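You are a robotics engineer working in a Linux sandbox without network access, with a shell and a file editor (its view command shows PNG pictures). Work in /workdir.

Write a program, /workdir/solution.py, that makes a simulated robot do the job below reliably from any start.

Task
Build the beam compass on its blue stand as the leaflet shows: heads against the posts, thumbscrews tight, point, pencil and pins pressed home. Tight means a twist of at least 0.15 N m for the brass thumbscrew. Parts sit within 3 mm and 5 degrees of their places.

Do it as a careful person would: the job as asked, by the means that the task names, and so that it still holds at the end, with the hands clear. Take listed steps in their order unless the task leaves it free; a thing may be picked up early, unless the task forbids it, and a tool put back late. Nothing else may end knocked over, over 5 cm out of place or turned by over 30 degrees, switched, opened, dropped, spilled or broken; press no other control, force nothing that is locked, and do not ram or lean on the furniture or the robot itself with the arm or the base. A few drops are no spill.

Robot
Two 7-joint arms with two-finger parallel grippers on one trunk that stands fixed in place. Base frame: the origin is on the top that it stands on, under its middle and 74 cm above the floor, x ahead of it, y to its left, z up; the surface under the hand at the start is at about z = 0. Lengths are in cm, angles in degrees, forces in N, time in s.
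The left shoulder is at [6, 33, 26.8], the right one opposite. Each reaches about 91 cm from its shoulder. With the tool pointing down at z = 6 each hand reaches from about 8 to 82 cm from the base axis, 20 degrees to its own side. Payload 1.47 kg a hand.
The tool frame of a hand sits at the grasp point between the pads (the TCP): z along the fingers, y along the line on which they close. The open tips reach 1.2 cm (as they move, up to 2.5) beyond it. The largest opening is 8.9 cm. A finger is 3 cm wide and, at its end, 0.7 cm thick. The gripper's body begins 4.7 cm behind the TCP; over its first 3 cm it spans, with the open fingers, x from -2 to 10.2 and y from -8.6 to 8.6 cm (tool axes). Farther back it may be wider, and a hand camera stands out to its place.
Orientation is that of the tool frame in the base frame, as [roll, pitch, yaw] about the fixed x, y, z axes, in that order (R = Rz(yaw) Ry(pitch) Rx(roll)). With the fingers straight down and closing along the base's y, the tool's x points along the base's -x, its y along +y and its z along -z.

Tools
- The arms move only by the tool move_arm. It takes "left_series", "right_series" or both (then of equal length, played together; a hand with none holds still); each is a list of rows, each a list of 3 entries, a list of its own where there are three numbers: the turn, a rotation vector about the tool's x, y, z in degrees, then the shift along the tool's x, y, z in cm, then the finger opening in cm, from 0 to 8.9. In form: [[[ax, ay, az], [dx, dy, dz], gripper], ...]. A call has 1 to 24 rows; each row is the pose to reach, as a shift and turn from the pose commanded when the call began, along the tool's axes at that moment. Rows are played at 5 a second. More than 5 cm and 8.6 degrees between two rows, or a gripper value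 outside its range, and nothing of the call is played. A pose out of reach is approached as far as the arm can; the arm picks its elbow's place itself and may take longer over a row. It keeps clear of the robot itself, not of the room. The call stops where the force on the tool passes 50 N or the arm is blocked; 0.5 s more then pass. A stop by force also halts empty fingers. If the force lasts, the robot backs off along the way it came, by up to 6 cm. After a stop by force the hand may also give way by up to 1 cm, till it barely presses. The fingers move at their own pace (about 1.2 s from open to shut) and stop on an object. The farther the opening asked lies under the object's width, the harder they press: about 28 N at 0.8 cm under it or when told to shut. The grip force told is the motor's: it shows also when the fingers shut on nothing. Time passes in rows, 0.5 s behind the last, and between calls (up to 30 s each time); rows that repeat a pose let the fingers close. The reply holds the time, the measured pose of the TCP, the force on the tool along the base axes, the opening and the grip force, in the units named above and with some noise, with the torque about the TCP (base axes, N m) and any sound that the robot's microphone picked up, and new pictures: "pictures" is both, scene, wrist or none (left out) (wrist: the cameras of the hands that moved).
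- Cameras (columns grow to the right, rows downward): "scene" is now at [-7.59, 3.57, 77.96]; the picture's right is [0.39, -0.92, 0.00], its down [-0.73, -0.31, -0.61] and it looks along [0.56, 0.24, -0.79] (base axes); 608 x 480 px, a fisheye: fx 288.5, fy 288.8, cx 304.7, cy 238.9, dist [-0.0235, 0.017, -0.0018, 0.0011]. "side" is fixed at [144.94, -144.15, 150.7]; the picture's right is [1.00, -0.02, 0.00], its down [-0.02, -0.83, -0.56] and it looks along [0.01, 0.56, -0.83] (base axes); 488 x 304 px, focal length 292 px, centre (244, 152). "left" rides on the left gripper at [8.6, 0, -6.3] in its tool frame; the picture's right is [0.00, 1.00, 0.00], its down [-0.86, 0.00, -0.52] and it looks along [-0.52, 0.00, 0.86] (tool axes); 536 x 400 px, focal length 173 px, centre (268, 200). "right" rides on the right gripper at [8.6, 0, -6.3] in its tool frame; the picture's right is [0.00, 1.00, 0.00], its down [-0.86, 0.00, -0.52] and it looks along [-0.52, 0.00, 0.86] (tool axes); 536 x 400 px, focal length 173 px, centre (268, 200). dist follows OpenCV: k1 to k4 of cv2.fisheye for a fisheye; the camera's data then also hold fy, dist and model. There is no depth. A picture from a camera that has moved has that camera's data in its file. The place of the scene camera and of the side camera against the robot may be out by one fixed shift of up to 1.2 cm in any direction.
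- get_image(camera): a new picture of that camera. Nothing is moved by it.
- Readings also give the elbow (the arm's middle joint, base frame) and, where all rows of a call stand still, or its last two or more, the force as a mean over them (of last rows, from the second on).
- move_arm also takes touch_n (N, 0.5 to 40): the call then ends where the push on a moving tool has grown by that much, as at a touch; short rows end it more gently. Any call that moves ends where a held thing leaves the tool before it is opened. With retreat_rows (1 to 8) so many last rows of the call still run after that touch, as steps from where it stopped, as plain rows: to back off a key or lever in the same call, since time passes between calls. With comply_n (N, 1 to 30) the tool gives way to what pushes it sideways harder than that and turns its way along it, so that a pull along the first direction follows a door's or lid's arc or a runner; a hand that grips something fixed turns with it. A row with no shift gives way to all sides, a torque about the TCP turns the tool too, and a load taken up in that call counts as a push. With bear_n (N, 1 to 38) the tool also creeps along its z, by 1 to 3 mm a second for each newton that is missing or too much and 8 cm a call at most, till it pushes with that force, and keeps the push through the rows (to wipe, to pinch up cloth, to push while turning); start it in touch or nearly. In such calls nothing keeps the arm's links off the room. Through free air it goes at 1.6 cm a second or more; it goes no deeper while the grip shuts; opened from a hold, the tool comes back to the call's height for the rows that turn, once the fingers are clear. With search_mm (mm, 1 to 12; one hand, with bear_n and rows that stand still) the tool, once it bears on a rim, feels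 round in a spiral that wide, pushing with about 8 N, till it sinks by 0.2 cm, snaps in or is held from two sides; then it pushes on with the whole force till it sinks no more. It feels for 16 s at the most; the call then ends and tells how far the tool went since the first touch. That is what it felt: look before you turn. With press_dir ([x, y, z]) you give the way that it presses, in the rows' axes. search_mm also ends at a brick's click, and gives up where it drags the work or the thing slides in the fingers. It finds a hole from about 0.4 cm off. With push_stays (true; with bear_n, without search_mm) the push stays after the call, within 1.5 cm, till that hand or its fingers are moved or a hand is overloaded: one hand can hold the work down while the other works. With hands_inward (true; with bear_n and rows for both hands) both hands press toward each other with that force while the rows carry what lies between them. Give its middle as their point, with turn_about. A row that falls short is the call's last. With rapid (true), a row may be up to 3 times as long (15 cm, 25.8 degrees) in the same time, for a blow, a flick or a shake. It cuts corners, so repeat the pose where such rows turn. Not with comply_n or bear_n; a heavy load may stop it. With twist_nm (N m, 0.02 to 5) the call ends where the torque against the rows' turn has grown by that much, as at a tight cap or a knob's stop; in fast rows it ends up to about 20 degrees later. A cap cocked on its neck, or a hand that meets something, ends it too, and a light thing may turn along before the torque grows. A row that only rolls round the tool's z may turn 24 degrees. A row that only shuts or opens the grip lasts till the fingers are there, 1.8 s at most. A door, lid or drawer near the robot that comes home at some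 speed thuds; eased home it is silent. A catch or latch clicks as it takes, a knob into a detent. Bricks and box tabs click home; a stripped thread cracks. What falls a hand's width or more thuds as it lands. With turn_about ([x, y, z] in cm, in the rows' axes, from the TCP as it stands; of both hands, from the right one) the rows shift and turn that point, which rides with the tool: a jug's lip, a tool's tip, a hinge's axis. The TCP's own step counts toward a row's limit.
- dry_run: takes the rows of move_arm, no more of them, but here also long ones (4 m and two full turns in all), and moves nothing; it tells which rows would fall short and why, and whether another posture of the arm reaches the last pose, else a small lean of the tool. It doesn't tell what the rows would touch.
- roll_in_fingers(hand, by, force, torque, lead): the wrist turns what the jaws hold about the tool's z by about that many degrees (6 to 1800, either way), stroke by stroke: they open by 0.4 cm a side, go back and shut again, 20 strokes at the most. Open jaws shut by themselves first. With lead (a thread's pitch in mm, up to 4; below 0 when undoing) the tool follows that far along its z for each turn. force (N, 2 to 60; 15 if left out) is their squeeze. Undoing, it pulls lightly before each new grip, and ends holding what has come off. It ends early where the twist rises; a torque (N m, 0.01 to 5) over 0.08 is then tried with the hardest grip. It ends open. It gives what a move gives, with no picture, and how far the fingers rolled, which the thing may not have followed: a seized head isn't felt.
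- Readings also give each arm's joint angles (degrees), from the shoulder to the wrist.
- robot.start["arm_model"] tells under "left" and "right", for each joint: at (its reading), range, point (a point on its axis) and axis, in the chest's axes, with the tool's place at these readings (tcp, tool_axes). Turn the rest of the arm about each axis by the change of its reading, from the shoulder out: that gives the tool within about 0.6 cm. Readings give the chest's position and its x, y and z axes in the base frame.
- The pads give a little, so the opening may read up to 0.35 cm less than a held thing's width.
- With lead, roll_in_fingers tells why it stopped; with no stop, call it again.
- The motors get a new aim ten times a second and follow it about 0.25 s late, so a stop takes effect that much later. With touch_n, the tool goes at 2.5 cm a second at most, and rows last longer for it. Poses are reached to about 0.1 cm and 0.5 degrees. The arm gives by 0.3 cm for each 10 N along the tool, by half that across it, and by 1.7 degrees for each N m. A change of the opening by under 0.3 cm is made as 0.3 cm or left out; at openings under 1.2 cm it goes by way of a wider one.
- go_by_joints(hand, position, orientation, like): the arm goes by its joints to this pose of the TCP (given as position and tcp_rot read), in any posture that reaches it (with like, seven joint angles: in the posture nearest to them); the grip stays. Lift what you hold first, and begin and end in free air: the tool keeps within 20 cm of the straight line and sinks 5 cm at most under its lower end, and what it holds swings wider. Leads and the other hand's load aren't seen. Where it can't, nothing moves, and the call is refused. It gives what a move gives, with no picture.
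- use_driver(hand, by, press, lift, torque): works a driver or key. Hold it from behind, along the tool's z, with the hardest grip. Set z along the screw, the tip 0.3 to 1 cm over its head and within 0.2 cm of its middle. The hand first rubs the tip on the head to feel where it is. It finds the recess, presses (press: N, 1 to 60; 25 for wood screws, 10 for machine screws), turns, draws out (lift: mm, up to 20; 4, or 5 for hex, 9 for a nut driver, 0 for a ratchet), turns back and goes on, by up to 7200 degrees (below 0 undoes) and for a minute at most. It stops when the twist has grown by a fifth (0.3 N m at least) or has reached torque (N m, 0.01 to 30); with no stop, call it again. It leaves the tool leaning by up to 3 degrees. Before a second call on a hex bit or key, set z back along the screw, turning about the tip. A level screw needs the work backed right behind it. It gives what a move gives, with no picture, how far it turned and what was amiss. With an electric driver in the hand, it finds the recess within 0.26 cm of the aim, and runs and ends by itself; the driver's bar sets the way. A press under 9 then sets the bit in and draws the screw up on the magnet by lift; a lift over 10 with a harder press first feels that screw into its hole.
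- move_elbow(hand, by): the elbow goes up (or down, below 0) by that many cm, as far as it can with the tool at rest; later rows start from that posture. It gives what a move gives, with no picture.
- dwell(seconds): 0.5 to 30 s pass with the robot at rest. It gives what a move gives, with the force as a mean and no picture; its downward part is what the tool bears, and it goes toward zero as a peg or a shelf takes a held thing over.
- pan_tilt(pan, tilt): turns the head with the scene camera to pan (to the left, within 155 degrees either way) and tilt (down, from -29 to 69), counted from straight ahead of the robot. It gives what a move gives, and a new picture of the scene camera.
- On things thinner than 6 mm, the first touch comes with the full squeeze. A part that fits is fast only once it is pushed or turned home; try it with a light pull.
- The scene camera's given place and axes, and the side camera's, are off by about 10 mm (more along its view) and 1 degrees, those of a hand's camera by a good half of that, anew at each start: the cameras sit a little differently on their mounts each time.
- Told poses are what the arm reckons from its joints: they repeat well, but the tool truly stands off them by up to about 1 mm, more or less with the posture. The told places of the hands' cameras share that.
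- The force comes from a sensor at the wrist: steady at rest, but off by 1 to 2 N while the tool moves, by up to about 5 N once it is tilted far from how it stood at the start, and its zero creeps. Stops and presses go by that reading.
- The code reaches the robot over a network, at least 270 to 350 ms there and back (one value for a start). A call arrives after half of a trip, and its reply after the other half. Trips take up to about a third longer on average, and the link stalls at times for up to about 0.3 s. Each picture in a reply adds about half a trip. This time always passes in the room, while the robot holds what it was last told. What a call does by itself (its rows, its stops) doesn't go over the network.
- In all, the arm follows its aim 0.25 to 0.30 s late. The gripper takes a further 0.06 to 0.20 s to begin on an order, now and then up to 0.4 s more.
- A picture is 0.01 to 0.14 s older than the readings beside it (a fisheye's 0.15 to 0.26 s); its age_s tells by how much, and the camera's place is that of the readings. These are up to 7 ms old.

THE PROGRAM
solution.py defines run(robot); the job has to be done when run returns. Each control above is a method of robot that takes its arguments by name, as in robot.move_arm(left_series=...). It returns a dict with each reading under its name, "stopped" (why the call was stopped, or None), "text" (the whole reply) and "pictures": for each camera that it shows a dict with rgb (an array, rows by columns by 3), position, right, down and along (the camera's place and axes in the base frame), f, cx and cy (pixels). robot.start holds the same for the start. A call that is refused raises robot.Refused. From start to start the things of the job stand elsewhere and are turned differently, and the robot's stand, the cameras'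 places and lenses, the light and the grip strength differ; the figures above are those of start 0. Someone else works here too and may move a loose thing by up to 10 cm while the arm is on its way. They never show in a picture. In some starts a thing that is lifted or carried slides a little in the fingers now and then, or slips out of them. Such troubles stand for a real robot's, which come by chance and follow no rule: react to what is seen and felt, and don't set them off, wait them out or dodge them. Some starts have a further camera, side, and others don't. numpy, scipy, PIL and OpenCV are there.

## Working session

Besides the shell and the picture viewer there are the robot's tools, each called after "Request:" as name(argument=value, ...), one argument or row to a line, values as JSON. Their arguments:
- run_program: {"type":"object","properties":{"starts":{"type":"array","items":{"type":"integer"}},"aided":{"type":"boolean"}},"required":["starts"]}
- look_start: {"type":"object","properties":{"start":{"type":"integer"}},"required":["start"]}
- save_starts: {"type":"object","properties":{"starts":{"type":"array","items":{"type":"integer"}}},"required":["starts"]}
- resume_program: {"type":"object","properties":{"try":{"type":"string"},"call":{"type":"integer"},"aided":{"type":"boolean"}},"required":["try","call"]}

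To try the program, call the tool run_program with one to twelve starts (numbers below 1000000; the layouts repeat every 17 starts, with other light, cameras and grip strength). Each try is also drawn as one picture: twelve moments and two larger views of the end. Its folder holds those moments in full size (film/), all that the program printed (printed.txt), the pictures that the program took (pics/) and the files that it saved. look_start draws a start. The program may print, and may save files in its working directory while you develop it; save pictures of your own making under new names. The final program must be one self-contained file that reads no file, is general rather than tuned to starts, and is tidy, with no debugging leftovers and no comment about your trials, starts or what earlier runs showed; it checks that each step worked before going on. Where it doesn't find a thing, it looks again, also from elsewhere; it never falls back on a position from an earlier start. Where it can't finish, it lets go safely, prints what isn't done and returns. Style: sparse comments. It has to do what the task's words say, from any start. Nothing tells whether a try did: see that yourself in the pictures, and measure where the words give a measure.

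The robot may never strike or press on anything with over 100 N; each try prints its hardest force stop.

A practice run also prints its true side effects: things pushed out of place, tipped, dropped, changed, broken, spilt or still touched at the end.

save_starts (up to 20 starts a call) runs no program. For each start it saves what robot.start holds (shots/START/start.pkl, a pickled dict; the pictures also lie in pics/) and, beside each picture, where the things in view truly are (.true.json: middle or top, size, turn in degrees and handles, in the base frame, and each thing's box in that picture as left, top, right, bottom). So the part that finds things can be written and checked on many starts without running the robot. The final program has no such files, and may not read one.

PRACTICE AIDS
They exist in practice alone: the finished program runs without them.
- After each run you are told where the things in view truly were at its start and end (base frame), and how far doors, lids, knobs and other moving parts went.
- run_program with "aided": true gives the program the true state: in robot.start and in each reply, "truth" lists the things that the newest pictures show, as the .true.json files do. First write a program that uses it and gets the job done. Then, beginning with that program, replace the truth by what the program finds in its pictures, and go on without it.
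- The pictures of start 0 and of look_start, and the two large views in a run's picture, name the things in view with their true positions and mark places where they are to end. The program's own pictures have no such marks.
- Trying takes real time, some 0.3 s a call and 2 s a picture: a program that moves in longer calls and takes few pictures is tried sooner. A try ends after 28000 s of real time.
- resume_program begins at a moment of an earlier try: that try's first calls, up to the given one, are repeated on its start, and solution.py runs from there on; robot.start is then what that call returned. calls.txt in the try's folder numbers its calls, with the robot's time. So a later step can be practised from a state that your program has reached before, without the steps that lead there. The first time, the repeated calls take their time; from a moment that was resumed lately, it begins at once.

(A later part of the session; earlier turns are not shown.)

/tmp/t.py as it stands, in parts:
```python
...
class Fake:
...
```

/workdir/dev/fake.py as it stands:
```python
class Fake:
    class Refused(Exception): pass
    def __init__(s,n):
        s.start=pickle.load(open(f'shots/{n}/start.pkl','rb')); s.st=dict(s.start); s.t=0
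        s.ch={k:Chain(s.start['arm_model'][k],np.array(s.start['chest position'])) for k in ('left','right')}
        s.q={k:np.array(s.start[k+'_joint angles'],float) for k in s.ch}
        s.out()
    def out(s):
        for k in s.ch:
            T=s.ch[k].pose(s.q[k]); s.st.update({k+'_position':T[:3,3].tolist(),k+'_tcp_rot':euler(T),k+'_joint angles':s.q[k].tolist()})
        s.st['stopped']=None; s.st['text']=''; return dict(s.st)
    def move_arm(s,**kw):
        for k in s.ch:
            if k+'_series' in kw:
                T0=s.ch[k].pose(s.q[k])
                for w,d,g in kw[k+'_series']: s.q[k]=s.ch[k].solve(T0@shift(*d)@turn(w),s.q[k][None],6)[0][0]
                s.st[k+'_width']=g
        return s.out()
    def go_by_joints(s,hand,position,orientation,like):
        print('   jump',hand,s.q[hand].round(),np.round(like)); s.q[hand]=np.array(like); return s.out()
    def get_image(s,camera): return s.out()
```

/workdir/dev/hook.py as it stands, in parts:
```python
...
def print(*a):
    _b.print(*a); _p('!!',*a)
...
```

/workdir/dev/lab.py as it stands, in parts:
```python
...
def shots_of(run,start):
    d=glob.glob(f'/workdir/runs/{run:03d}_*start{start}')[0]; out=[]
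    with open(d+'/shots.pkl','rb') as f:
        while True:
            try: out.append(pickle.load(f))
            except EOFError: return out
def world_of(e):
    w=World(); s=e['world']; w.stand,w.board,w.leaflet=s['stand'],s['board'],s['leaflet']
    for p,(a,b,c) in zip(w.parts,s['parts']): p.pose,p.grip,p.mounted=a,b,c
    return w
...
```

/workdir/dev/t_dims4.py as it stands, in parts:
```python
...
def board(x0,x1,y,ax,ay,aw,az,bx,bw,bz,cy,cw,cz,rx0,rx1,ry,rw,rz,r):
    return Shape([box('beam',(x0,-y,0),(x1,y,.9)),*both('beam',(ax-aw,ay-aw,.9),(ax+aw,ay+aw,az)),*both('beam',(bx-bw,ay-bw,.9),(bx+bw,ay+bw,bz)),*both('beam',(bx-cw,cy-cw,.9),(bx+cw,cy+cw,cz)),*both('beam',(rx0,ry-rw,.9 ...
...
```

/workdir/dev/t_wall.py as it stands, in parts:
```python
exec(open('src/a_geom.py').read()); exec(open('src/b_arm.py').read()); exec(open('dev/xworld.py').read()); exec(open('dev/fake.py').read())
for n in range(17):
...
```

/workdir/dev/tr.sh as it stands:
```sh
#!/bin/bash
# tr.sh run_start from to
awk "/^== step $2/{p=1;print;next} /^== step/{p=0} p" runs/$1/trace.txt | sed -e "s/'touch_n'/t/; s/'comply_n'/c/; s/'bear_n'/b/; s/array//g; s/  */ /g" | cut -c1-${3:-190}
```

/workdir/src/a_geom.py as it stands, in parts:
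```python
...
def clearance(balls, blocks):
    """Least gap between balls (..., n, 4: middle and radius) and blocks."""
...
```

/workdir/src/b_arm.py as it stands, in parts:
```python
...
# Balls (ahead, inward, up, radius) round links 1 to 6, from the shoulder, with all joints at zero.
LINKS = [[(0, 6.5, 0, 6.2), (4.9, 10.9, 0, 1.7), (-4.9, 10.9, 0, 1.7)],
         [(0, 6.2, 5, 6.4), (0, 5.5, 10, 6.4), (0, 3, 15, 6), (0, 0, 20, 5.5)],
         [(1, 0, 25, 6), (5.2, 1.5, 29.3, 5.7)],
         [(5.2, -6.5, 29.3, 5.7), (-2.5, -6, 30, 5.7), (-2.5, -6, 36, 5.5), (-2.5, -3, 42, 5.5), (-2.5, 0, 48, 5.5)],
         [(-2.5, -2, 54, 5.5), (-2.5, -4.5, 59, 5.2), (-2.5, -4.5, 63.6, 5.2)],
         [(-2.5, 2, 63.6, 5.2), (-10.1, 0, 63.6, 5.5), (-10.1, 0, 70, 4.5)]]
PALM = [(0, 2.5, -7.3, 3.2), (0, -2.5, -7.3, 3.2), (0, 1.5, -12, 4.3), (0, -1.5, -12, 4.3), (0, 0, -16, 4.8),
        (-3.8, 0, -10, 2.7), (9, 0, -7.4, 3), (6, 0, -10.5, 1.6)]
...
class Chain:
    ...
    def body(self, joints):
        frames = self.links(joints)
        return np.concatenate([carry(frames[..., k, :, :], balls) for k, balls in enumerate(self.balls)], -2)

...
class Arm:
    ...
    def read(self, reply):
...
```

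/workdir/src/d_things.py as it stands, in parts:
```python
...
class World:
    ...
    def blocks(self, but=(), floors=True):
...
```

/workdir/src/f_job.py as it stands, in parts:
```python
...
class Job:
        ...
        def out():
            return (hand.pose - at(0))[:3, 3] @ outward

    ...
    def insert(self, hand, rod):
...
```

View /workdir/d/o.png

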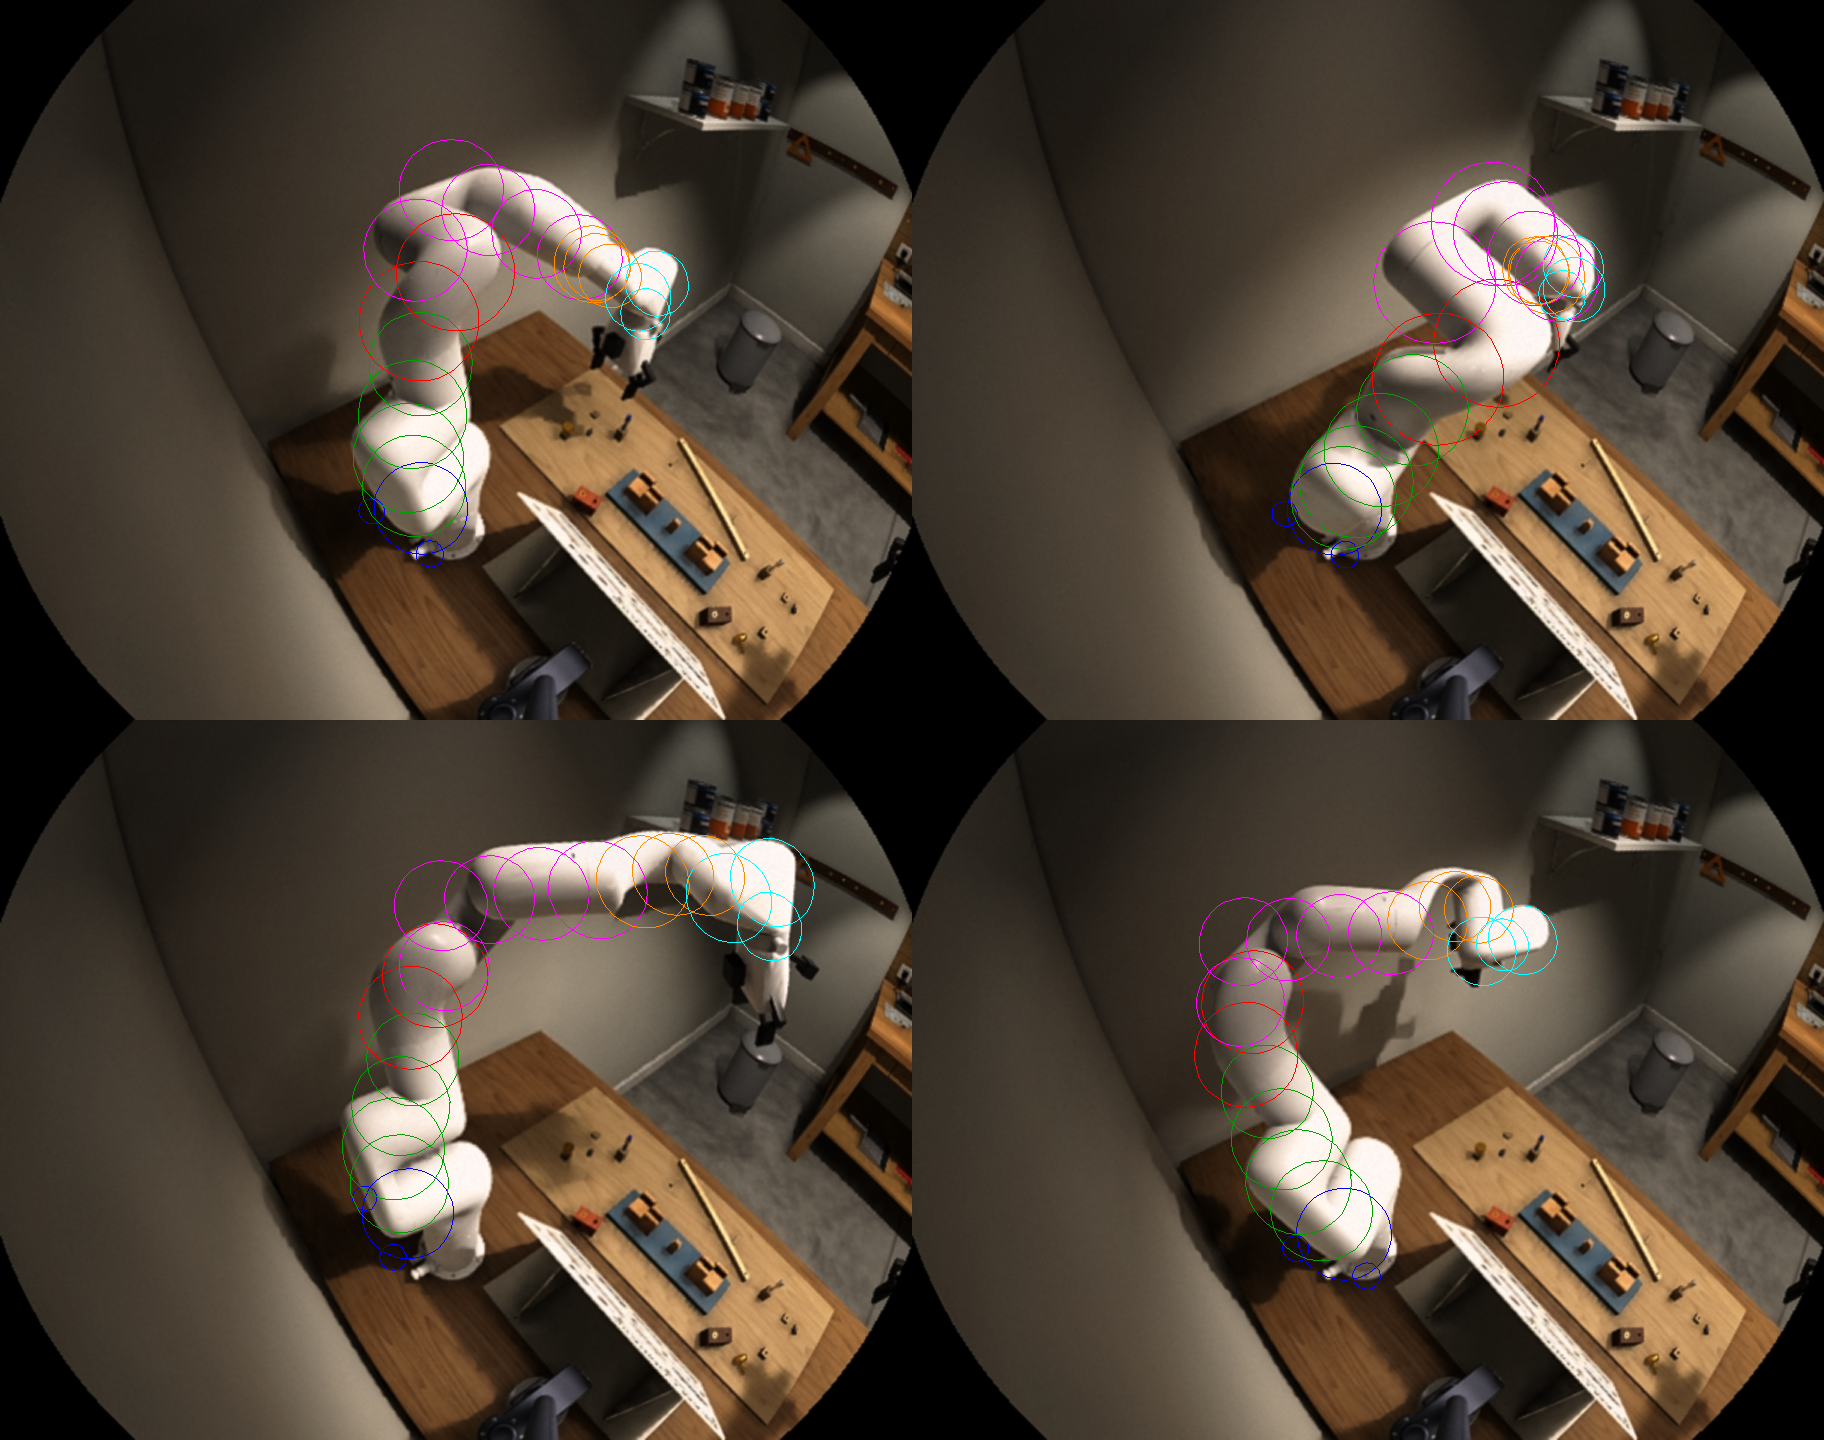

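```bash
cd /workdir; python3 - <<'E'
s=open('src/b_arm.py').read()
old=s[s.index("LINKS = "):s.index("PALM =")]
new='''LINKS = [[(0, 6.5, 0, 6.2), (4.9, 10.9, 0, 1.7), (-4.9, 10.9, 0, 1.7)],
         [(0, 6.2, 5, 6.4), (0, 6.5, 10, 6.4), (0, 0, 11, 6), (0, 0, 16, 5.5), (0, 0, 21, 5.5)],
         [(3, 2, 26, 5.7), (5.2, 1.5, 29.3, 5.7)],
         [(5.2, -7.2, 29.3, 5.3), (1.3, -7.2, 32.7, 5.2), (-2.5, -6.5, 36, 5.3), (-2.5, 0, 37, 5.2), (-2.5, 0, 43, 5), (-2.5, 0, 49, 5)],
         [(-2.5, -2, 54, 5.5), (-2.5, -4.8, 59, 5.2), (-2.5, -4.8, 63.6, 5.2)],
         [(-2.5, 2, 63.6, 5.2), (-10.1, 0, 61.5, 5.2), (-10.1, 0, 65.5, 5), (-10.1, 0, 70, 4.5)]]
'''
open('src/b_arm.py','w').write(s.replace(old,new))
E
cat > dev/t_w2.py <<'E'
import sys; sys.path.insert(0,'dev')
from lab import *
f=Fake(0)
for wall,q,note in ((63.5,[48.6,-36.6,-80.2,140.4,-44.9,56.7,-20.5],'hit'),(63.5,[84.8,-28.4,-108.6,121.6,-34.5,53.8,-65.2],'hit'),(63.5,[48.5,-51.6,-51.5,140.2,-44.2,80.5,31.2],'hit forearm'),(68.5,[69.9,-89.3,-77.2,148.9,-79.3,92.4,48.1],'blocked'),(68.5,[61.9,-89.5,-74.2,156,-89.9,90.4,69],'free')):
    B=f.ch['left'].body(np.array(q)); y=B[:,1]+B[:,3]; k=y.argmax(); print(wall,note,'ymax %.1f'%y[k],'ball',k,B[k],(y-wall).round(1))
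E
python3 dev/t_w2.py; python3 dev/t_arm.py right scene
```

```text
63.5 hit ymax 64.6 ball 18 [30.32 59.45 36.43  5.2 ] [-28.6 -39.7 -32.3 -26.  -23.9 -19.6 -17.9 -15.6 -12.9  -9.9  -4.1  -1.4   0.9  -3.8  -4.   -3.9  -1.4   1.1   1.1  -5.7  -3.6  -3.8  -4.3]
63.5 hit ymax 65.5 ball 18 [40.25 60.34 36.76  5.2 ] [-24.9 -34.7 -24.9 -22.3 -20.  -19.3 -17.4 -15.1 -13.  -10.2  -3.6  -1.2   0.8  -4.4  -4.2  -3.9  -1.1   1.8   2.   -4.7  -2.2  -2.4  -2.9]
63.5 hit forearm ymax 64.0 ball 12 [ 4.85 58.67 48.45  5.3 ] [-28.6 -39.7 -32.4 -25.3 -22.5 -18.1 -15.6 -12.7 -10.4  -7.6  -1.2  -0.2   0.5  -5.   -7.   -8.8  -8.   -7.2  -8.6 -14.9 -15.7 -15.5 -15.6]
68.5 blocked ymax 69.8 ball 12 [11.91 64.55 24.2   5.3 ] [-31.5 -42.2 -33.  -26.5 -22.  -19.2 -15.  -10.3  -4.6  -0.7  -0.3   0.5   1.3   0.   -3.9  -7.7  -8.9 -10.2 -13.1 -18.3 -21.5 -21.8 -22.5]
68.5 free ymax 69.2 ball 12 [ 7.91 63.89 24.87  5.3 ] [-32.4 -43.3 -34.6 -27.6 -23.4 -19.8 -15.9 -11.5  -5.8  -1.8  -1.   -0.2   0.7  -0.9  -4.8  -8.6  -9.7 -10.9 -13.8 -19.  -22.4 -22.1 -22. ]
```

View /workdir/d/o.png

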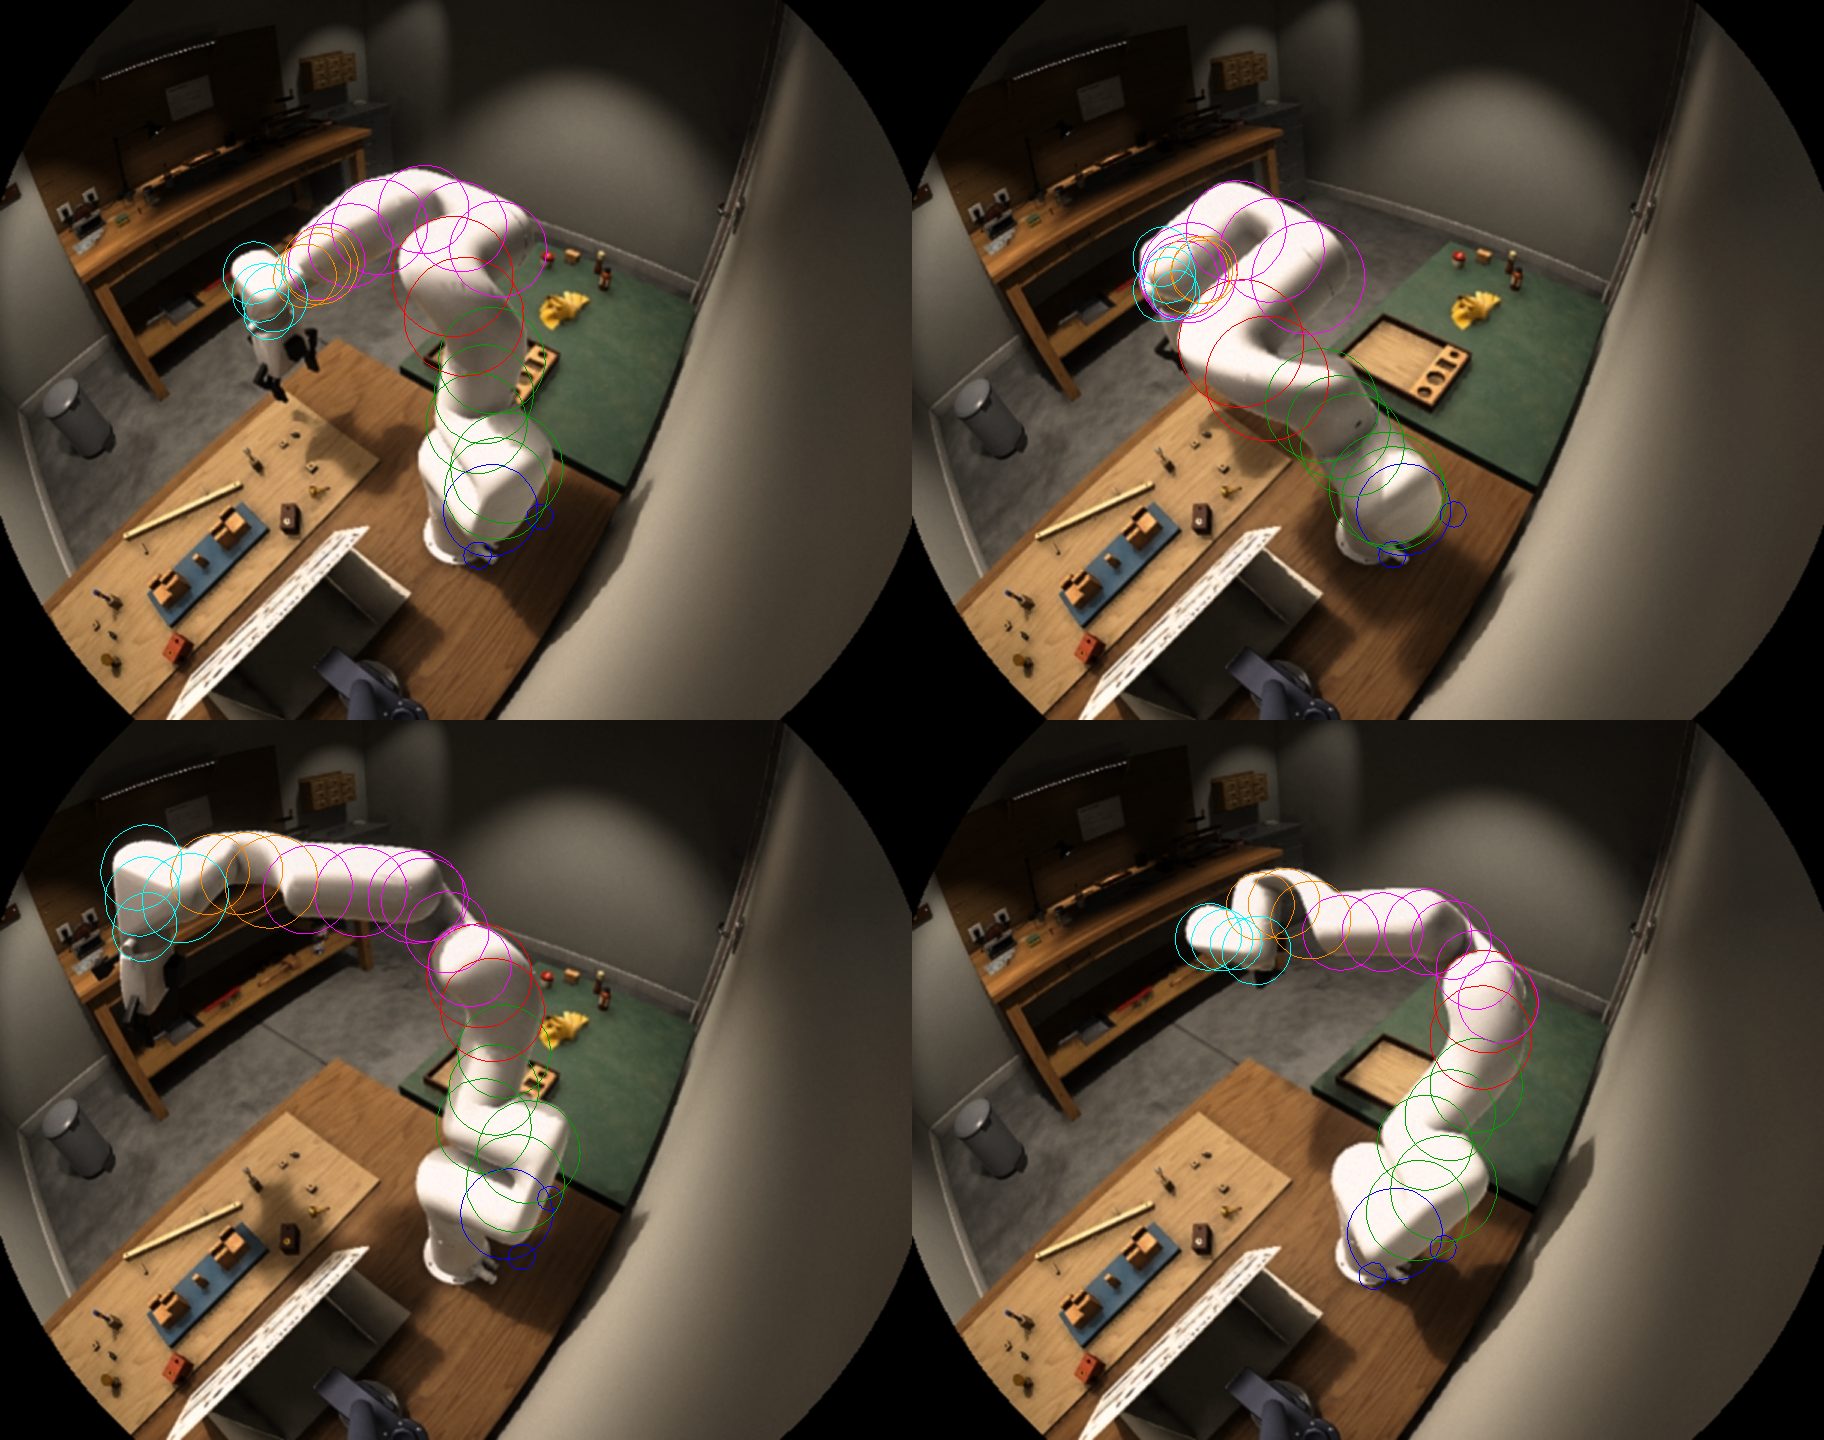

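```bash
cd /workdir; cat dev/ex_jam.py dev/mk_jam.py; for r in 040_start9 041_start8 042_start11 043_start9 044_start9; do echo "-- $r"; cut -c1-170 runs/$r/printed.txt | head -24; done
```

```text
MODE=%r
import numpy as np, math
from scipy.spatial.transform import Rotation
def run(robot):
    r=robot.start
    side='right' if abs(r['right_width']-5.3)<.3 else 'left'
    sign=1 if side=='left' else -1
    R=Rotation.from_euler('xyz',r[side+'_tcp_rot'],degrees=True).as_matrix()
    inward=np.array([0,-sign,0.]); y0=r[side+'_position'][1]
    def show(tag,r):
        p=r[side+'_position']; print(tag,'adv %%.2f'%%((p[1]-y0)*-sign),np.round(p,2),r[side+'_contact_force'],r[side+'_moment'],(r['stopped'] or '')[:18]); return (p[1]-y0)*-sign
    def rows(vs): return {side+'_series':[[[0,0,0],(np.array(v)@R).tolist(),0] for v in vs]}
    show('start',r)
    for op in MODE:
        if op[0]=='by':
            v=np.array([op[1],0,op[3]])+inward*op[2]; r=robot.move_arm(**rows([v,v,v]))
        elif op[0]=='slide':
            r=robot.move_arm(**rows([inward*.15*(i+1) for i in range(op[3] if len(op)>3 else 20)]),touch_n=op[1],**(dict(comply_n=op[2]) if op[2] else {}))
        elif op[0]=='bear':
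            r=robot.move_arm(**rows([np.zeros(3)]*op[2]),bear_n=op[1],press_dir=(inward@R).tolist())
        elif op[0]=='search':
            r=robot.move_arm(**rows([np.zeros(3)]*3),bear_n=op[1],press_dir=(inward@R).tolist(),search_mm=op[2])
        show(op,r)
import sys
open('/workdir/solution.py','w').write(open('/workdir/dev/ex_jam.py').read()%(eval(sys.argv[1]),))
-- 040_start9
start adv 0.00 [ 40.2  -11.15   8.57] [0.2, -0.1, 0.3] [-0.03, -0.04, 0.02] stopped in row 3 (
('bear', 8, 6) adv 0.05 [ 40.22 -11.1    8.56] [-1.0, -9.4, 3.6] [-0.02, -0.03, 0.22] 
('bear', 12, 6) adv 0.10 [ 40.23 -11.05   8.55] [-1.5, -11.2, 4.2] [-0.01, -0.02, 0.18] 
('bear', 16, 6) adv 0.20 [ 40.26 -10.95   8.52] [-2.7, -16.4, 6.6] [-0.14, 0.02, 0.17] 
('bear', 20, 6) adv 0.27 [ 40.28 -10.88   8.55] [-3.9, -20.3, 8.7] [-0.25, -0.03, 0.21] 
('bear', 24, 6) adv 0.36 [ 40.3  -10.79   8.53] [-2.7, -23.6, 9.5] [-0.37, 0.01, 0.26] 
('slide', 4, 1.5) adv 0.63 [ 40.33 -10.52   8.42] [-0.7, 0.3, -0.1] [0.01, 0.03, 0.02] stopped in row 5 (
-- 041_start8
start adv 0.00 [ 40.27 -16.78   8.58] [0.2, 0.0, -0.5] [0.03, -0.04, 0.1] stopped in row 3 (
('bear', 8, 6) adv 0.02 [ 40.27 -16.76   8.58] [0.2, -5.7, 0.7] [0.04, -0.01, 0.15] 
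('bear', 12, 6) adv 0.09 [ 40.3  -16.69   8.58] [-1.4, -11.6, 2.2] [0.04, 0.04, 0.15] 
('bear', 16, 6) adv 1.11 [ 40.33 -15.67   8.57] [-1.5, -11.7, 1.9] [0.0, 0.1, 0.26] 
('bear', 20, 6) adv 1.19 [ 40.34 -15.59   8.56] [-2.2, -19.4, 4.1] [-0.15, 0.09, 0.27] 
('bear', 24, 6) adv 1.34 [ 40.37 -15.44   8.57] [-1.7, -24.0, 5.1] [-0.27, 0.09, 0.26] 
('slide', 4, 1.5) adv 1.47 [ 40.35 -15.31   8.55] [-0.1, -0.4, -0.7] [0.05, -0.01, -0.01] stopped in row 3 (
-- 042_start11
start adv 0.00 [ 40.26 -23.07   8.64] [0.0, -0.5, -0.4] [-0.04, 0.0, 0.02] stopped in row 10 
('bear', 8, 6) adv 0.08 [ 40.29 -22.99   8.64] [-1.2, -8.3, -0.8] [-0.18, 0.03, 0.15] 
('bear', 12, 6) adv 0.11 [ 40.3  -22.96   8.65] [-0.8, -11.3, -0.6] [-0.25, 0.02, 0.17] 
('bear', 16, 6) adv 0.15 [ 40.33 -22.92   8.66] [-2.1, -15.5, 0.2] [-0.3, 0.05, 0.24] 
('bear', 20, 6) adv 1.77 [ 40.34 -21.3    8.65] [-0.6, -8.6, -1.4] [-0.17, 0.01, 0.09] 
('bear', 24, 6) adv 2.80 [ 40.41 -20.27   8.63] [-1.1, -21.7, 0.8] [-0.4, 0.08, 0.3] 
('slide', 4, 1.5) adv 2.96 [ 40.43 -20.11   8.63] [-0.1, -2.0, -0.1] [-0.03, 0.01, 0.05] stopped in row 3 (
-- 043_start9
[0. 0. 0. 0. 0.] was [-0.01 -0.04 -0.    0.   -0.1 ] -> out 7.17 now [ 0.   -0.05 -0.    0.   -0.1 ] [-0.3  0.2 -0.1] [-0.03, -0.05, 0.0]
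[ 0.   -0.08  0.    0.    0.  ] was [ 0.03 -0.09 -0.    0.   -0.1 ] -> out 7.19 now [ 0.02 -0.09 -0.    0.   -0.1 ] [-0.3 -0.1  0. ] [0.01, -0.04, 0.0]
[0.   0.08 0.   0.   0.  ] was [ 0.    0.12 -0.    0.   -0.1 ] -> out 6.81 now [-0.03  0.07 -0.3   0.    0.  ] [0.  0.4 0. ] [-0.03, -0.04, -0.02]
[-0.08  0.    0.    0.    0.  ] was [-0.09 -0.03  0.2  -0.    0.  ] -> out 7.07 now [-0.04 -0.05  0.3  -0.    0.  ] [-0.4  0.2  0.3] [-0.02, -0.06, 0.0]
[0.08 0.   0.   0.   0.  ] was [ 0.09  0.05 -0.3   0.    0.  ] -> out 5.20 now [ 0.02 -0.01 -0.2   0.    0.  ] [-0.8 -0.2  0.2] [-0.02, -0.08, 0.01]
[ 0.  0. -2.  0.  0.] was [-0.01 -0.01 -1.8   0.1  -0.  ] -> out 5.68 now [ 0.03  0.04 -1.8   0.1  -0.  ] [-0.2 -0.3  0.2] [-0.01, -0.04, 0.0]
[ 0.  0. -1.  0.  0.] was [-0.08  0.   -1.3   0.1  -0.  ] -> out 6.76 now [-0.04  0.02 -1.3   0.    0.  ] [ 0.1 -0.3  0.1] [-0.04, -0.03, 0.0]
[0. 0. 1. 0. 0.] was [ 0.05 -0.05  0.9  -0.2  -0.1 ] -> out 6.09 now [-0.01 -0.03  0.9  -0.2  -0.1 ] [-0.4  0.   0.2] [-0.02, -0.03, 0.01]
[0. 0. 2. 0. 0.] was [ 0.02  0.06  1.9   0.29 -0.1 ] -> out 6.80 now [-0.    0.    2.4   0.19 -0.1 ] [-0.3  0.2  0. ] [-0.04, -0.03, -0.01]
[ 0.  0.  0.  0. -2.] was [-0.03 -0.04 -0.   -0.1  -1.7 ] -> out 7.01 now [-0.   -0.05 -0.   -0.1  -1.7 ] [-0.5  0.2  0.3] [0.0, 0.0, 0.0]
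[ 0.  0.  0.  0. -1.] was [-0.02  0.05 -0.   -0.1  -1.2 ] -> out 5.70 now [ 0.03 -0.   -0.   -0.1  -1.2 ] [-0.7 -0.6  0.1] [0.01, -0.04, 0.01]
[0. 0. 0. 0. 1.] was [ 0.02  0.01  0.   -0.1   1.2 ] -> out 6.04 now [-0.02 -0.02  0.   -0.2   1.2 ] [0.  0.1 0.2] [0.01, -0.02, -0.01]
[0. 0. 0. 0. 2.] was [ 0.02 -0.   -0.    0.3   1.8 ] -> out 5.11 now [ 0.   -0.02 -0.    0.3   1.7 ] [-0.1 -0.2  0. ] [-0.04, -0.05, -0.03]
[ 0.  0.  0. -2.  0.] was [ 0.02  0.04  0.1  -2.    0.3 ] -> out 6.93 now [-0.  -0.  -0.1 -1.8  0.2] [ 0.   0.6 -0.1] [-0.01, 0.05, -0.01]
[ 0.  0.  0. -1.  0.] was [-0.05  0.03 -0.   -1.2   0.  ] -> out 6.80 now [ 0.01  0.02 -0.   -1.2  -0.1 ] [-0.3  0.   0. ] [-0.04, 0.0, 0.01]
[0. 0. 0. 1. 0.] was [-0.01  0.01  0.1   0.8  -0.1 ] -> out 5.61 now [ 0.02 -0.02  0.1   0.8   0.  ] [-0.6 -0.2  0.2] [0.0, -0.02, 0.03]
[0. 0. 0. 2. 0.] was [ 0.    0.01  0.01  2.2  -0.1 ] -> out 7.19 now [0.01 0.01 0.   2.2  0.  ] [-0.6 -0.1  0.3] [0.01, -0.04, 0.02]
[0. 0. 0. 0. 0.] was [-0.05 -0.   -0.1   0.   -0.1 ] -> out 7.23 now [ 0.   -0.03 -0.1   0.   -0.1 ] [-0.3  0.1  0.3] [-0.02, -0.05, 0.0]
[0. 0. 0. 0. 0.] was [ 0.   -0.03 -0.1   0.   -0.1 ] -> out 5.86 now [ 0.01  0.01 -0.1   0.   -0.1 ] [-0.2 -0.2  0. ] [0.01, -0.05, 0.0]
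-- 044_start9
pitch 7.17 (5.66) 4.42 (3.37) 2.49
yaw 6.79 (5.31) 2.54
roll 7.09 (5.85) 4.98 (3.92) 2.48
z 7.12 (6.12) 3.88 (2.70)
x 7.03 (6.14) 5.85 (5.62) 2.53
search 6.78 (-0.00)
pitch 4.82 (3.88) 2.57
yaw 2.42
roll 2.54
z 4.56 (3.46) 2.46
x 2.52
search 2.52
```

```bash
cd /workdir; dev/tr.sh 032_start0 'slide_head the red' 170; dev/tr.sh 032_start9 'slide_head the dark' 170 | head -60
```

```text
== step slide_head the red head t=354 cpu 50 real 590
 shot 42 l t=372 slide_head>fetch>find>close_ups>look
 shot 43 l t=377 slide_head>fetch>find>close_ups>look
 sight 0.61 0.61 red [ 29.76 22.55 1.07 1.19 2.12 -74.81] m=0.61 [42, 43] err [0.01 0.08 0.12] tilt 0
 plan the red head 1.1s ('pick', ([30.95, 21.47, 3.72]), ([-177.76, 0.32, 15.18]), 'put z', ([-0., -0., -1.]), 'x', ([-0., 1., -0.]), 'grip', ([1.25, 0.85, 2.71]))
 shot 44 l t=385 slide_head>fetch>pick
 confirm d=[ 0.01 -0.04 -0.02] red [ 29.77 22.51 1.04 0.72 2.23 -75.65] m=0.69 [44] err [0.02 0.04 0.09] tilt 0
 l pick {t: 5} off [ 0.03 0.05 -0. ] at [31.01 21.44 4.69] F [ 0.4 -0.8 0. ] w 6.47 
 l pick {t: 5} off [-0. -0. 0.01] at [30.96 21.42 3.7 ] F [ 0.5 -0.8 -0.1] w 6.47 
 shot 45 l t=390 slide_head>fetch>pick
 confirm d=[-0.05 -0.05 -0.11] red [ 29.71 22.4 0.89 -0.24 0.93 -74.51] m=0.69 [44, 45] err [-0.03 -0.01 -0.02] tilt 0
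 r touch {t: 3} off [-0.01 0.01 0.56] at [39.12 -1.59 10.94] F [ 0.3 -0.3 0.5] w 0.0 TOUCH 
 felt -0.04 holding
 r holding {b: 15, 'push_stays': True, c: 1} off [ 0.01 0.02 -0.01] at [39.13 -1.57 10.93] F [ 0. 0. 14.] w 0.0 
 shot 46 l t=418 slide_head>glance
 shot 47 l t=420 slide_head>glance
 check_grip d=[ 0.01 -0.04 -0.05] red [42.13 23.75 9.82 0.31 0.35 -0.34] m=0.76 [47] err [-0.01 -0.07 -0.09] tilt 1
 shot 48 l t=422 slide_head
 locate d=[-0.17 0.02 -0.15] compass stand [38.95 5.12 -0.15 0.06 0.03 -0.16] m=0.52 [46, 47, 48] err [-0.05 0.02 -0.15] tilt 0
 locate d=[-0.02 -0.02 0. ] beam [38.94 5.14 6.55 0.03 0.04 -0.01] m=0.44 [46, 47, 48] err [-0.06 0.04 -0.15] tilt 0
 check_grip d=[-0. -0.02 -0.01] red [39.03 23.72 5.89 0.14 0.04 0.08] m=0.76 [48] err [-0.02 -0.08 -0.11] tilt 1
 l slide_head {t: 4} off [-0.02 1.02 -0.04] at [40.14 22.98 8.6 ] F [ 1.2 -0.7 -1.1] w 5.3 TOUCH 
 l slide_head {b: 5, c: 1} off [ 0.05 -1.46 0.01] at [40.19 21.52 8.61] F [ 0.3 -0.3 -1.2] w 5.3 
 l slide_head {t: 4, c: 1.5} off [-0.02 2.66 -0.07] at [40.17 20.59 8.58] F [-0.1 0. -0.7] w 5.3 TOUCH 
 l slide_head {t: 4, c: 1.5} off [-0. 3.56 0. ] at [40.17 20.58 8.58] F [ 0.6 -0.6 -0.6] w 5.3 TOUCH 
 l slide_head {t: 6, c: 1.5} off [ 0.03 -0.01 -0.04] at [40.2 17.01 8.54] F [-0.3 0. -0.4] w 5.3 
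 l slide_head {t: 6, c: 1.5} off [ 0.03 0.38 -0.02] at [40.2 16.36 8.56] F [ 0.7 0.6 -0.7] w 5.3 TOUCH 
 shot 49 l t=453 slide_head>close_gap>glance
 shot 50 l t=456 slide_head>close_gap>glance
 locate d=[ 0.02 -0.13 -0.17] compass stand [38.96 5.02 -0.17 0.29 0.06 -0.02] m=0.54 [49, 50] err [-0.04 -0.01 -0.17] tilt 0
 locate d=[-0.01 0.04 0.03] red [38.93 15.4 5.69 0.47 0.75 0.33] m=0.78 [49, 50] err [ 0. -0.1 -0.22] tilt 1
 gap -0.06 true 0.05
== step slide_head the dark head t=94 cpu 29 real 255
 shot 23 r t=168 slide_head>fetch>find>close_ups>look
 shot 24 r t=172 slide_head>fetch>find>close_ups>look
 sight 0.72 0.72 0.22 0.22 dark [ 41.18 -19.51 0.88 -0.13 0.57 -155.61] m=0.72 [23, 24] err [-0.05 -0.03 -0.02] tilt 0
 plan the dark head 1.0s ('pick', ([ 39.7 , -19.27, 3.63]), ([180. , 0.42, -65.61]), 'put z', ([-0., -0., -1.]), 'x', ([ 0., 1., -0.]), 'grip', ([ 1.25, -0.85, 2.71]))
 shot 25 r t=179 slide_head>fetch>pick
 confirm d=[-0. -0.03 -0.01] dark [ 41.17 -19.53 0.9 -0.41 0.44 -155.39] m=0.75 [25] err [-0.05 -0.06 0. ] tilt 0
 r pick {t: 5} off [ 0.01 -0.04 -0.06] at [ 39.72 -19.33 4.56] F [-0.3 0. 0.3] w 6.48 
 r pick {t: 5} off [-0.05 0.03 -0. ] at [ 39.65 -19.26 3.62] F [-0.4 0. 0.3] w 6.48 
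 shot 26 r t=185 slide_head>fetch>pick
 confirm d=[-0. 0.01 0. ] dark [ 41.18 -19.51 0.91 0.01 0.9 -155.25] m=0.67 [25, 26] err [-0.06 -0.05 0. ] tilt 0
 l touch {t: 3} off [ 0.04 -0.07 0.56] at [39.05 11.58 10.94] F [ 0.6 0.3 -0.2] w 0.0 TOUCH 
 felt -0.04 holding
 l holding {b: 15, 'push_stays': True, c: 1} off [-0.02 0.01 -0.02] at [39.03 11.59 10.92] F [ 1. -2. 13.5] w 0.0 
 shot 27 r t=212 slide_head>glance
 shot 28 r t=214 slide_head>glance
 check_grip d=[ 0.02 -0.01 -0. ] dark [ 41.98 -13.78 9.89 -0.38 0.37 0.14] m=0.67 [28] err [ 0.04 0.03 -0.02] tilt 0
 shot 29 r t=216 slide_head
 locate d=[ 0.05 0.04 -0.03] compass stand [39.05 5. -0.04 0.11 -0.11 -0.06] m=0.51 [27, 28, 29] err [ 0.04 -0.01 -0.03] tilt 0
 locate d=[-0.01 0.11 -0.04] beam [39.04 4.98 6.63 -0.08 -0.13 -0.13] m=0.62 [27, 28, 29] err [ 0.03 -0.02 -0.07] tilt 0
 check_grip d=[-0. 0. 0.] dark [ 38.92 -13.73 5.94 -0.15 0.08 -0.36] m=0.66 [29] err [-0.03 -0.03 0.04] tilt 1
 r slide_head {t: 4} off [-0.01 0.03 -0. ] at [ 40.19 -11.8 8.62] F [0. 0.1 0. ] w 5.29 
 r slide_head {t: 4, c: 1.5} off [-0.03 -2.92 -0.06] at [ 40.18 -11.16 8.56] F [-0.3 -0.4 0.3] w 5.29 TOUCH 
 r slide_head {t: 4, c: 1.5} off [-0. -3.55 0. ] at [ 40.19 -11.16 8.56] F [ 0.2 -0.1 0.3] w 5.29 TOUCH 
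 r slide_head {t: 6, c: 1.5} off [-0.01 -3.52 -0. ] at [ 40.19 -11.13 8.56] F [0.5 0.4 0. ] w 5.29 TOUCH 
 r slide_head {t: 6, c: 1.5} off [-0.01 -3.53 0. ] at [ 40.19 -11.13 8.56] F [ 0.4 -0.1 0.1] w 5.29 TOUCH 
 r slide_head {t: 8, c: 1.5} off [ 0.01 -3.51 0. ] at [ 40.21 -11.11 8.56] F [ 0.4 -0.3 0. ] w 5.29 TOUCH 
 r slide_head {t: 10, c: 1.5} off [-0.01 -3.52 0. ] at [ 40.21 -11.11 8.56] F [-0.2 -0.1 0. ] w 5.29 TOUCH 
 shot 30 r t=248 slide_head>close_gap>glance
 shot 31 r t=250 slide_head>close_gap>glance
 locate d=[-0.07 0.03 -0.03] compass stand [38.99 5.02 -0.03 -0.08 -0.06 -0.07] m=0.47 [30, 31] err [-0.02 0.03 -0.03] tilt 0
 locate d=[ 0.04 -0.03 0. ] dark [ 38.89 -10.25 5.86 0.1 2.03 -0.05] m=0.67 [30, 31] err [-0. -0.05 0.01] tilt 2
 gap 4.82 true 4.75
 l touch {t: 3} off [0.08 0.02 0.56] at [39.07 11.74 10.94] F [0.4 0.3 0.1] w 0.0 TOUCH 
 felt -0.04 holding
 l holding {b: 15, 'push_stays': True, c: 1} off [ 0. -0.02 -0.02] at [39.07 11.72 10.92] F [ 0. -0.3 15.8] w 0.0 
 r close_gap {t: 4} off [-0. -0.01 0.02] at [ 38.96 -14.06 11.2 ] F [-0.3 0.1 0.4] w 0.0 
 r close_gap {t: 4} off [ 0. -1.58 -0. ] at [ 38.97 -13.26 11.18] F [-0.2 -0.4 0.2] w 0.0 TOUCH 
 shot 32 r t=288 slide_head>close_gap>glance
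 shot 33 r t=291 slide_head>close_gap>glance
 locate d=[ 0.02 0.08 -0.15] compass stand [39.02 5.1 -0.15 -0.03 -0.14 0.02] m=0.56 [32, 33] err [ 0.01 0.11 -0.15] tilt 0
 locate d=[-0.04 -0.03 0. ] dark [ 38.9 -10.19 5.76 0.07 2.25 -0. ] m=0.68 [32, 33] err [ 0.02 0. -0.09] tilt 2
 gap 4.85 true 4.75
 l touch {t: 3} off [-0.01 -0.09 0.56] at [39.01 11.71 10.94] F [0.1 0.5 0.5] w 0.0 TOUCH 
 felt -0.04 holding
 l holding {b: 15, 'push_stays': True, c: 1} off [ 0. 0.01 -0.02] at [39.01 11.72 10.92] F [ 1. 0.4 13.8] w 0.0 
 r close_gap {t: 4} off [-0.01 -0.04 -0.07] at [ 39.02 -14.03 11.11] F [-0.4 0.1 0.3] w 0.0 
 r close_gap {t: 4} off [ 0. -1.62 -0. ] at [ 39.03 -13.24 11.16] F [-0.1 -0.5 0.4] w 0.0 TOUCH 
 shot 34 r t=328 slide_head>close_gap>glance
 shot 35 r t=330 slide_head>close_gap>glance
 locate d=[-0.02 -0.05 -0.1 ] compass stand [39.02 5.04 -0.11 -0.09 -0.14 0.03] m=0.57 [34, 35] err [ 0. 0.05 -0.1 ] tilt 0
 locate d=[0.01 0.01 0.04] dark [ 38.9 -10.25 5.84 -0.05 2.35 0.11] m=0.69 [34, 35] err [ 0.02 -0.04 -0.02] tilt 2
 gap 4.84 true 4.75
 l touch {t: 3} off [ 0.01 -0.03 0.56] at [39.02 11.71 10.94] F [0.2 0.3 0.4] w 0.0 TOUCH 
 felt -0.04 holding
 l holding {b: 15, 'push_stays': True, c: 1} off [ 0.02 -0.03 -0.01] at [39.04 11.68 10.93] F [ 0.7 -0.1 15.7] w 0.0 
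 r close_gap {t: 4} off [ 0.03 0.06 -0.01] at [ 39.05 -13.99 11.17] F [-0.3 -0.1 0.3] w 0.0 
 r close_gap {t: 4} off [-0.05 -1.61 0.06] at [ 38.98 -13.27 11.23] F [-0.3 -0.5 0.2] w 0.0 TOUCH 
!! the dark head: the dark head does not reach its post
 shot 36 r t=367 survey>look
```

```bash
cd /workdir; cp -r src d/src_v2; cat > dev/t_sh.py <<'E'
import sys; sys.path.insert(0,'dev')
from lab import *
for n in (0,1,2,3,4,5,6,8,9,10,11,14):
    E=shots_of(32,n); w=world_of(E[-1]); f=Fake(n); out=[]
    for side in ('left','right'):
        ch=f.ch[side]; q=np.zeros((30,7)); q[:,0]=np.linspace(0,145,30)
        r=clearance(ch.body(q)[:,:3],w.blocks()); out.append('%s shoulder min %.1f at %d'%(side,r.min(),q[r.argmin(),0]))
        rooms=[(clearance(ch.body(e['joints']),world_of(e).blocks()),e['tag'],e['joints']) for e in E if e['side']==side and e['world']['leaflet'] is not None]
        rooms.sort(key=lambda a:a[0]); out.append('worst %.1f %s %s; n<2: %d'%(rooms[0][0],rooms[0][1][-25:],rooms[0][2].round(),sum(a[0]<2 for a in rooms)))
    print(n,w.board[1,3].round(),w.leaflet[:2,3].round(1),*out,sep=' | ')
E
python3 dev/t_sh.py; grep -c go_by runs/032_start0/calls.txt; grep -B1 go_by runs/032_start0/calls.txt | cut -c1-150 | head -20
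```

```text
0 | 5.0 | [25.4  2.1] | left shoulder min -1.3 at 0 | worst 2.0 seat_beam>fetch>pick [ 78.  49. -54. 102.  48.  56.  72.]; n<2: 0 | right shoulder min 1.2 at 10 | worst 4.0 press>insert [  88.  -93. -114.  151.   -8.   31. -108.]; n<2: 0
1 | 5.0 | [25.4  2.5] | left shoulder min -1.3 at 0 | worst 3.5 fetch>find>close_ups>look [ 69. -86. -74. 149. -74.  95. 109.]; n<2: 0 | right shoulder min 1.9 at 10 | worst 3.1 tighten>inspect>glance [ 24. -10.  12. 131.   3.  60.  34.]; n<2: 0
2 | 5.0 | [26.7 -0.7] | left shoulder min 0.4 at 0 | worst 2.3 tighten>insert>fetch>pick [  76.  -80.  -80.  137.  -62.   97. -114.]; n<2: 0 | right shoulder min -0.8 at 0 | worst 3.7 tighten>inspect>glance [ 24. -10.  12. 131.   2.  60.  34.]; n<2: 0
3 | -0.0 | [26.9 -0.8] | left shoulder min 0.5 at 5 | worst 0.4 tighten>insert>fetch>pick [ 67. -55. -82. 146. -44.  63. -87.]; n<2: 7 | right shoulder min -0.3 at 0 | worst 3.9 press>insert [  79.  -92. -114.  149.   -9.   40. -107.]; n<2: 0
4 | 5.0 | [26.6 -0.2] | left shoulder min -0.1 at 0 | worst 4.6 fetch>find>close_ups>look [ 64. -84. -71. 157. -70.  92.  23.]; n<2: 0 | right shoulder min -0.5 at 0 | worst 3.9 tighten>inspect>glance [ 24. -10.  12. 131.   3.  60.  34.]; n<2: 0
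5 | 5.0 | [25.9 -0.4] | left shoulder min -0.5 at 0 | worst 4.4 seat_beam>fetch>pick [ 71.  42. -47. 106.  39.  51.  95.]; n<2: 0 | right shoulder min -0.9 at 5 | worst 3.2 get_bearings>look [  41.   31.  -40.  117.   63.   89. -153.]; n<2: 0
6 | 0.0 | [26.4  3.7] | left shoulder min -1.1 at 0 | worst 2.3 seat_beam>fetch>pick [ 71.  46. -43.  95.  37.  54. 111.]; n<2: 0 | right shoulder min 3.0 at 0 | worst 9.7 get_bearings>look [ 81.  21. -45. 105.  13.  75. -15.]; n<2: 0
8 | 0.0 | [26. -2.] | left shoulder min 1.4 at 5 | worst 3.9 get_bearings>look [ 112.  -62. -107.  122.  -10.   62. -106.]; n<2: 0 | right shoulder min -1.2 at 0 | worst 6.9 get_bearings>look [ 80.  22. -44. 105.  13.  75. -15.]; n<2: 0
9 | 5.0 | [25.7  0.4] | left shoulder min -0.8 at 0 | worst 4.3 seat_beam>fetch>pick [ 69.  40. -41. 104.  37.  48. 110.]; n<2: 0 | right shoulder min -0.1 at 0 | worst 3.8 get_bearings>look [  39.   32.  -39.  115.   63.   90. -153.]; n<2: 0
10 | 5.0 | [26.8  3.3] | left shoulder min -1.2 at 0 | worst 3.7 seat_beam>fetch>pick [ 67.  39. -42. 106.  34.  48.  98.]; n<2: 0 | right shoulder min 2.5 at 0 | worst 6.2 get_bearings>look [  38.   30.  -38.  118.   61.   89. -154.]; n<2: 0
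11 | -5.0 | [26.6 -4.4] | left shoulder min 3.9 at 10 | worst -0.9 fetch>find>close_ups>look [ 63. -47. -73. 151. -53.  60.  11.]; n<2: 32 | right shoulder min -0.5 at 0 | worst 4.4 tighten>insert [ 131.  -92. -105.   91.   -6.  107. -105.]; n<2: 0
14 | 5.0 | [26.7  2.8] | left shoulder min -0.9 at 0 | worst 2.2 seat_beam>fetch>pick [ 76.  50. -57. 103.  50.  56.  67.]; n<2: 0 | right shoulder min 2.3 at 5 | worst 5.6 get_bearings>look [ 86.  31. -51.  95.  22.  80. -15.]; n<2: 0
28
1 5.0 s go_by_joints
2 8.5 s go_by_joints
--
4 11.0 s get_image
5 14.2 s go_by_joints
--
10 24.8 s get_image
11 29.8 s go_by_joints
--
14 33.6 s get_image
15 37.1 s go_by_joints
--
25 64.2 s get_image
26 69.1 s go_by_joints
--
38 102.3 s get_image
39 108.4 s go_by_joints
40 108.7 s get_image
41 111.6 s go_by_joints
--
```

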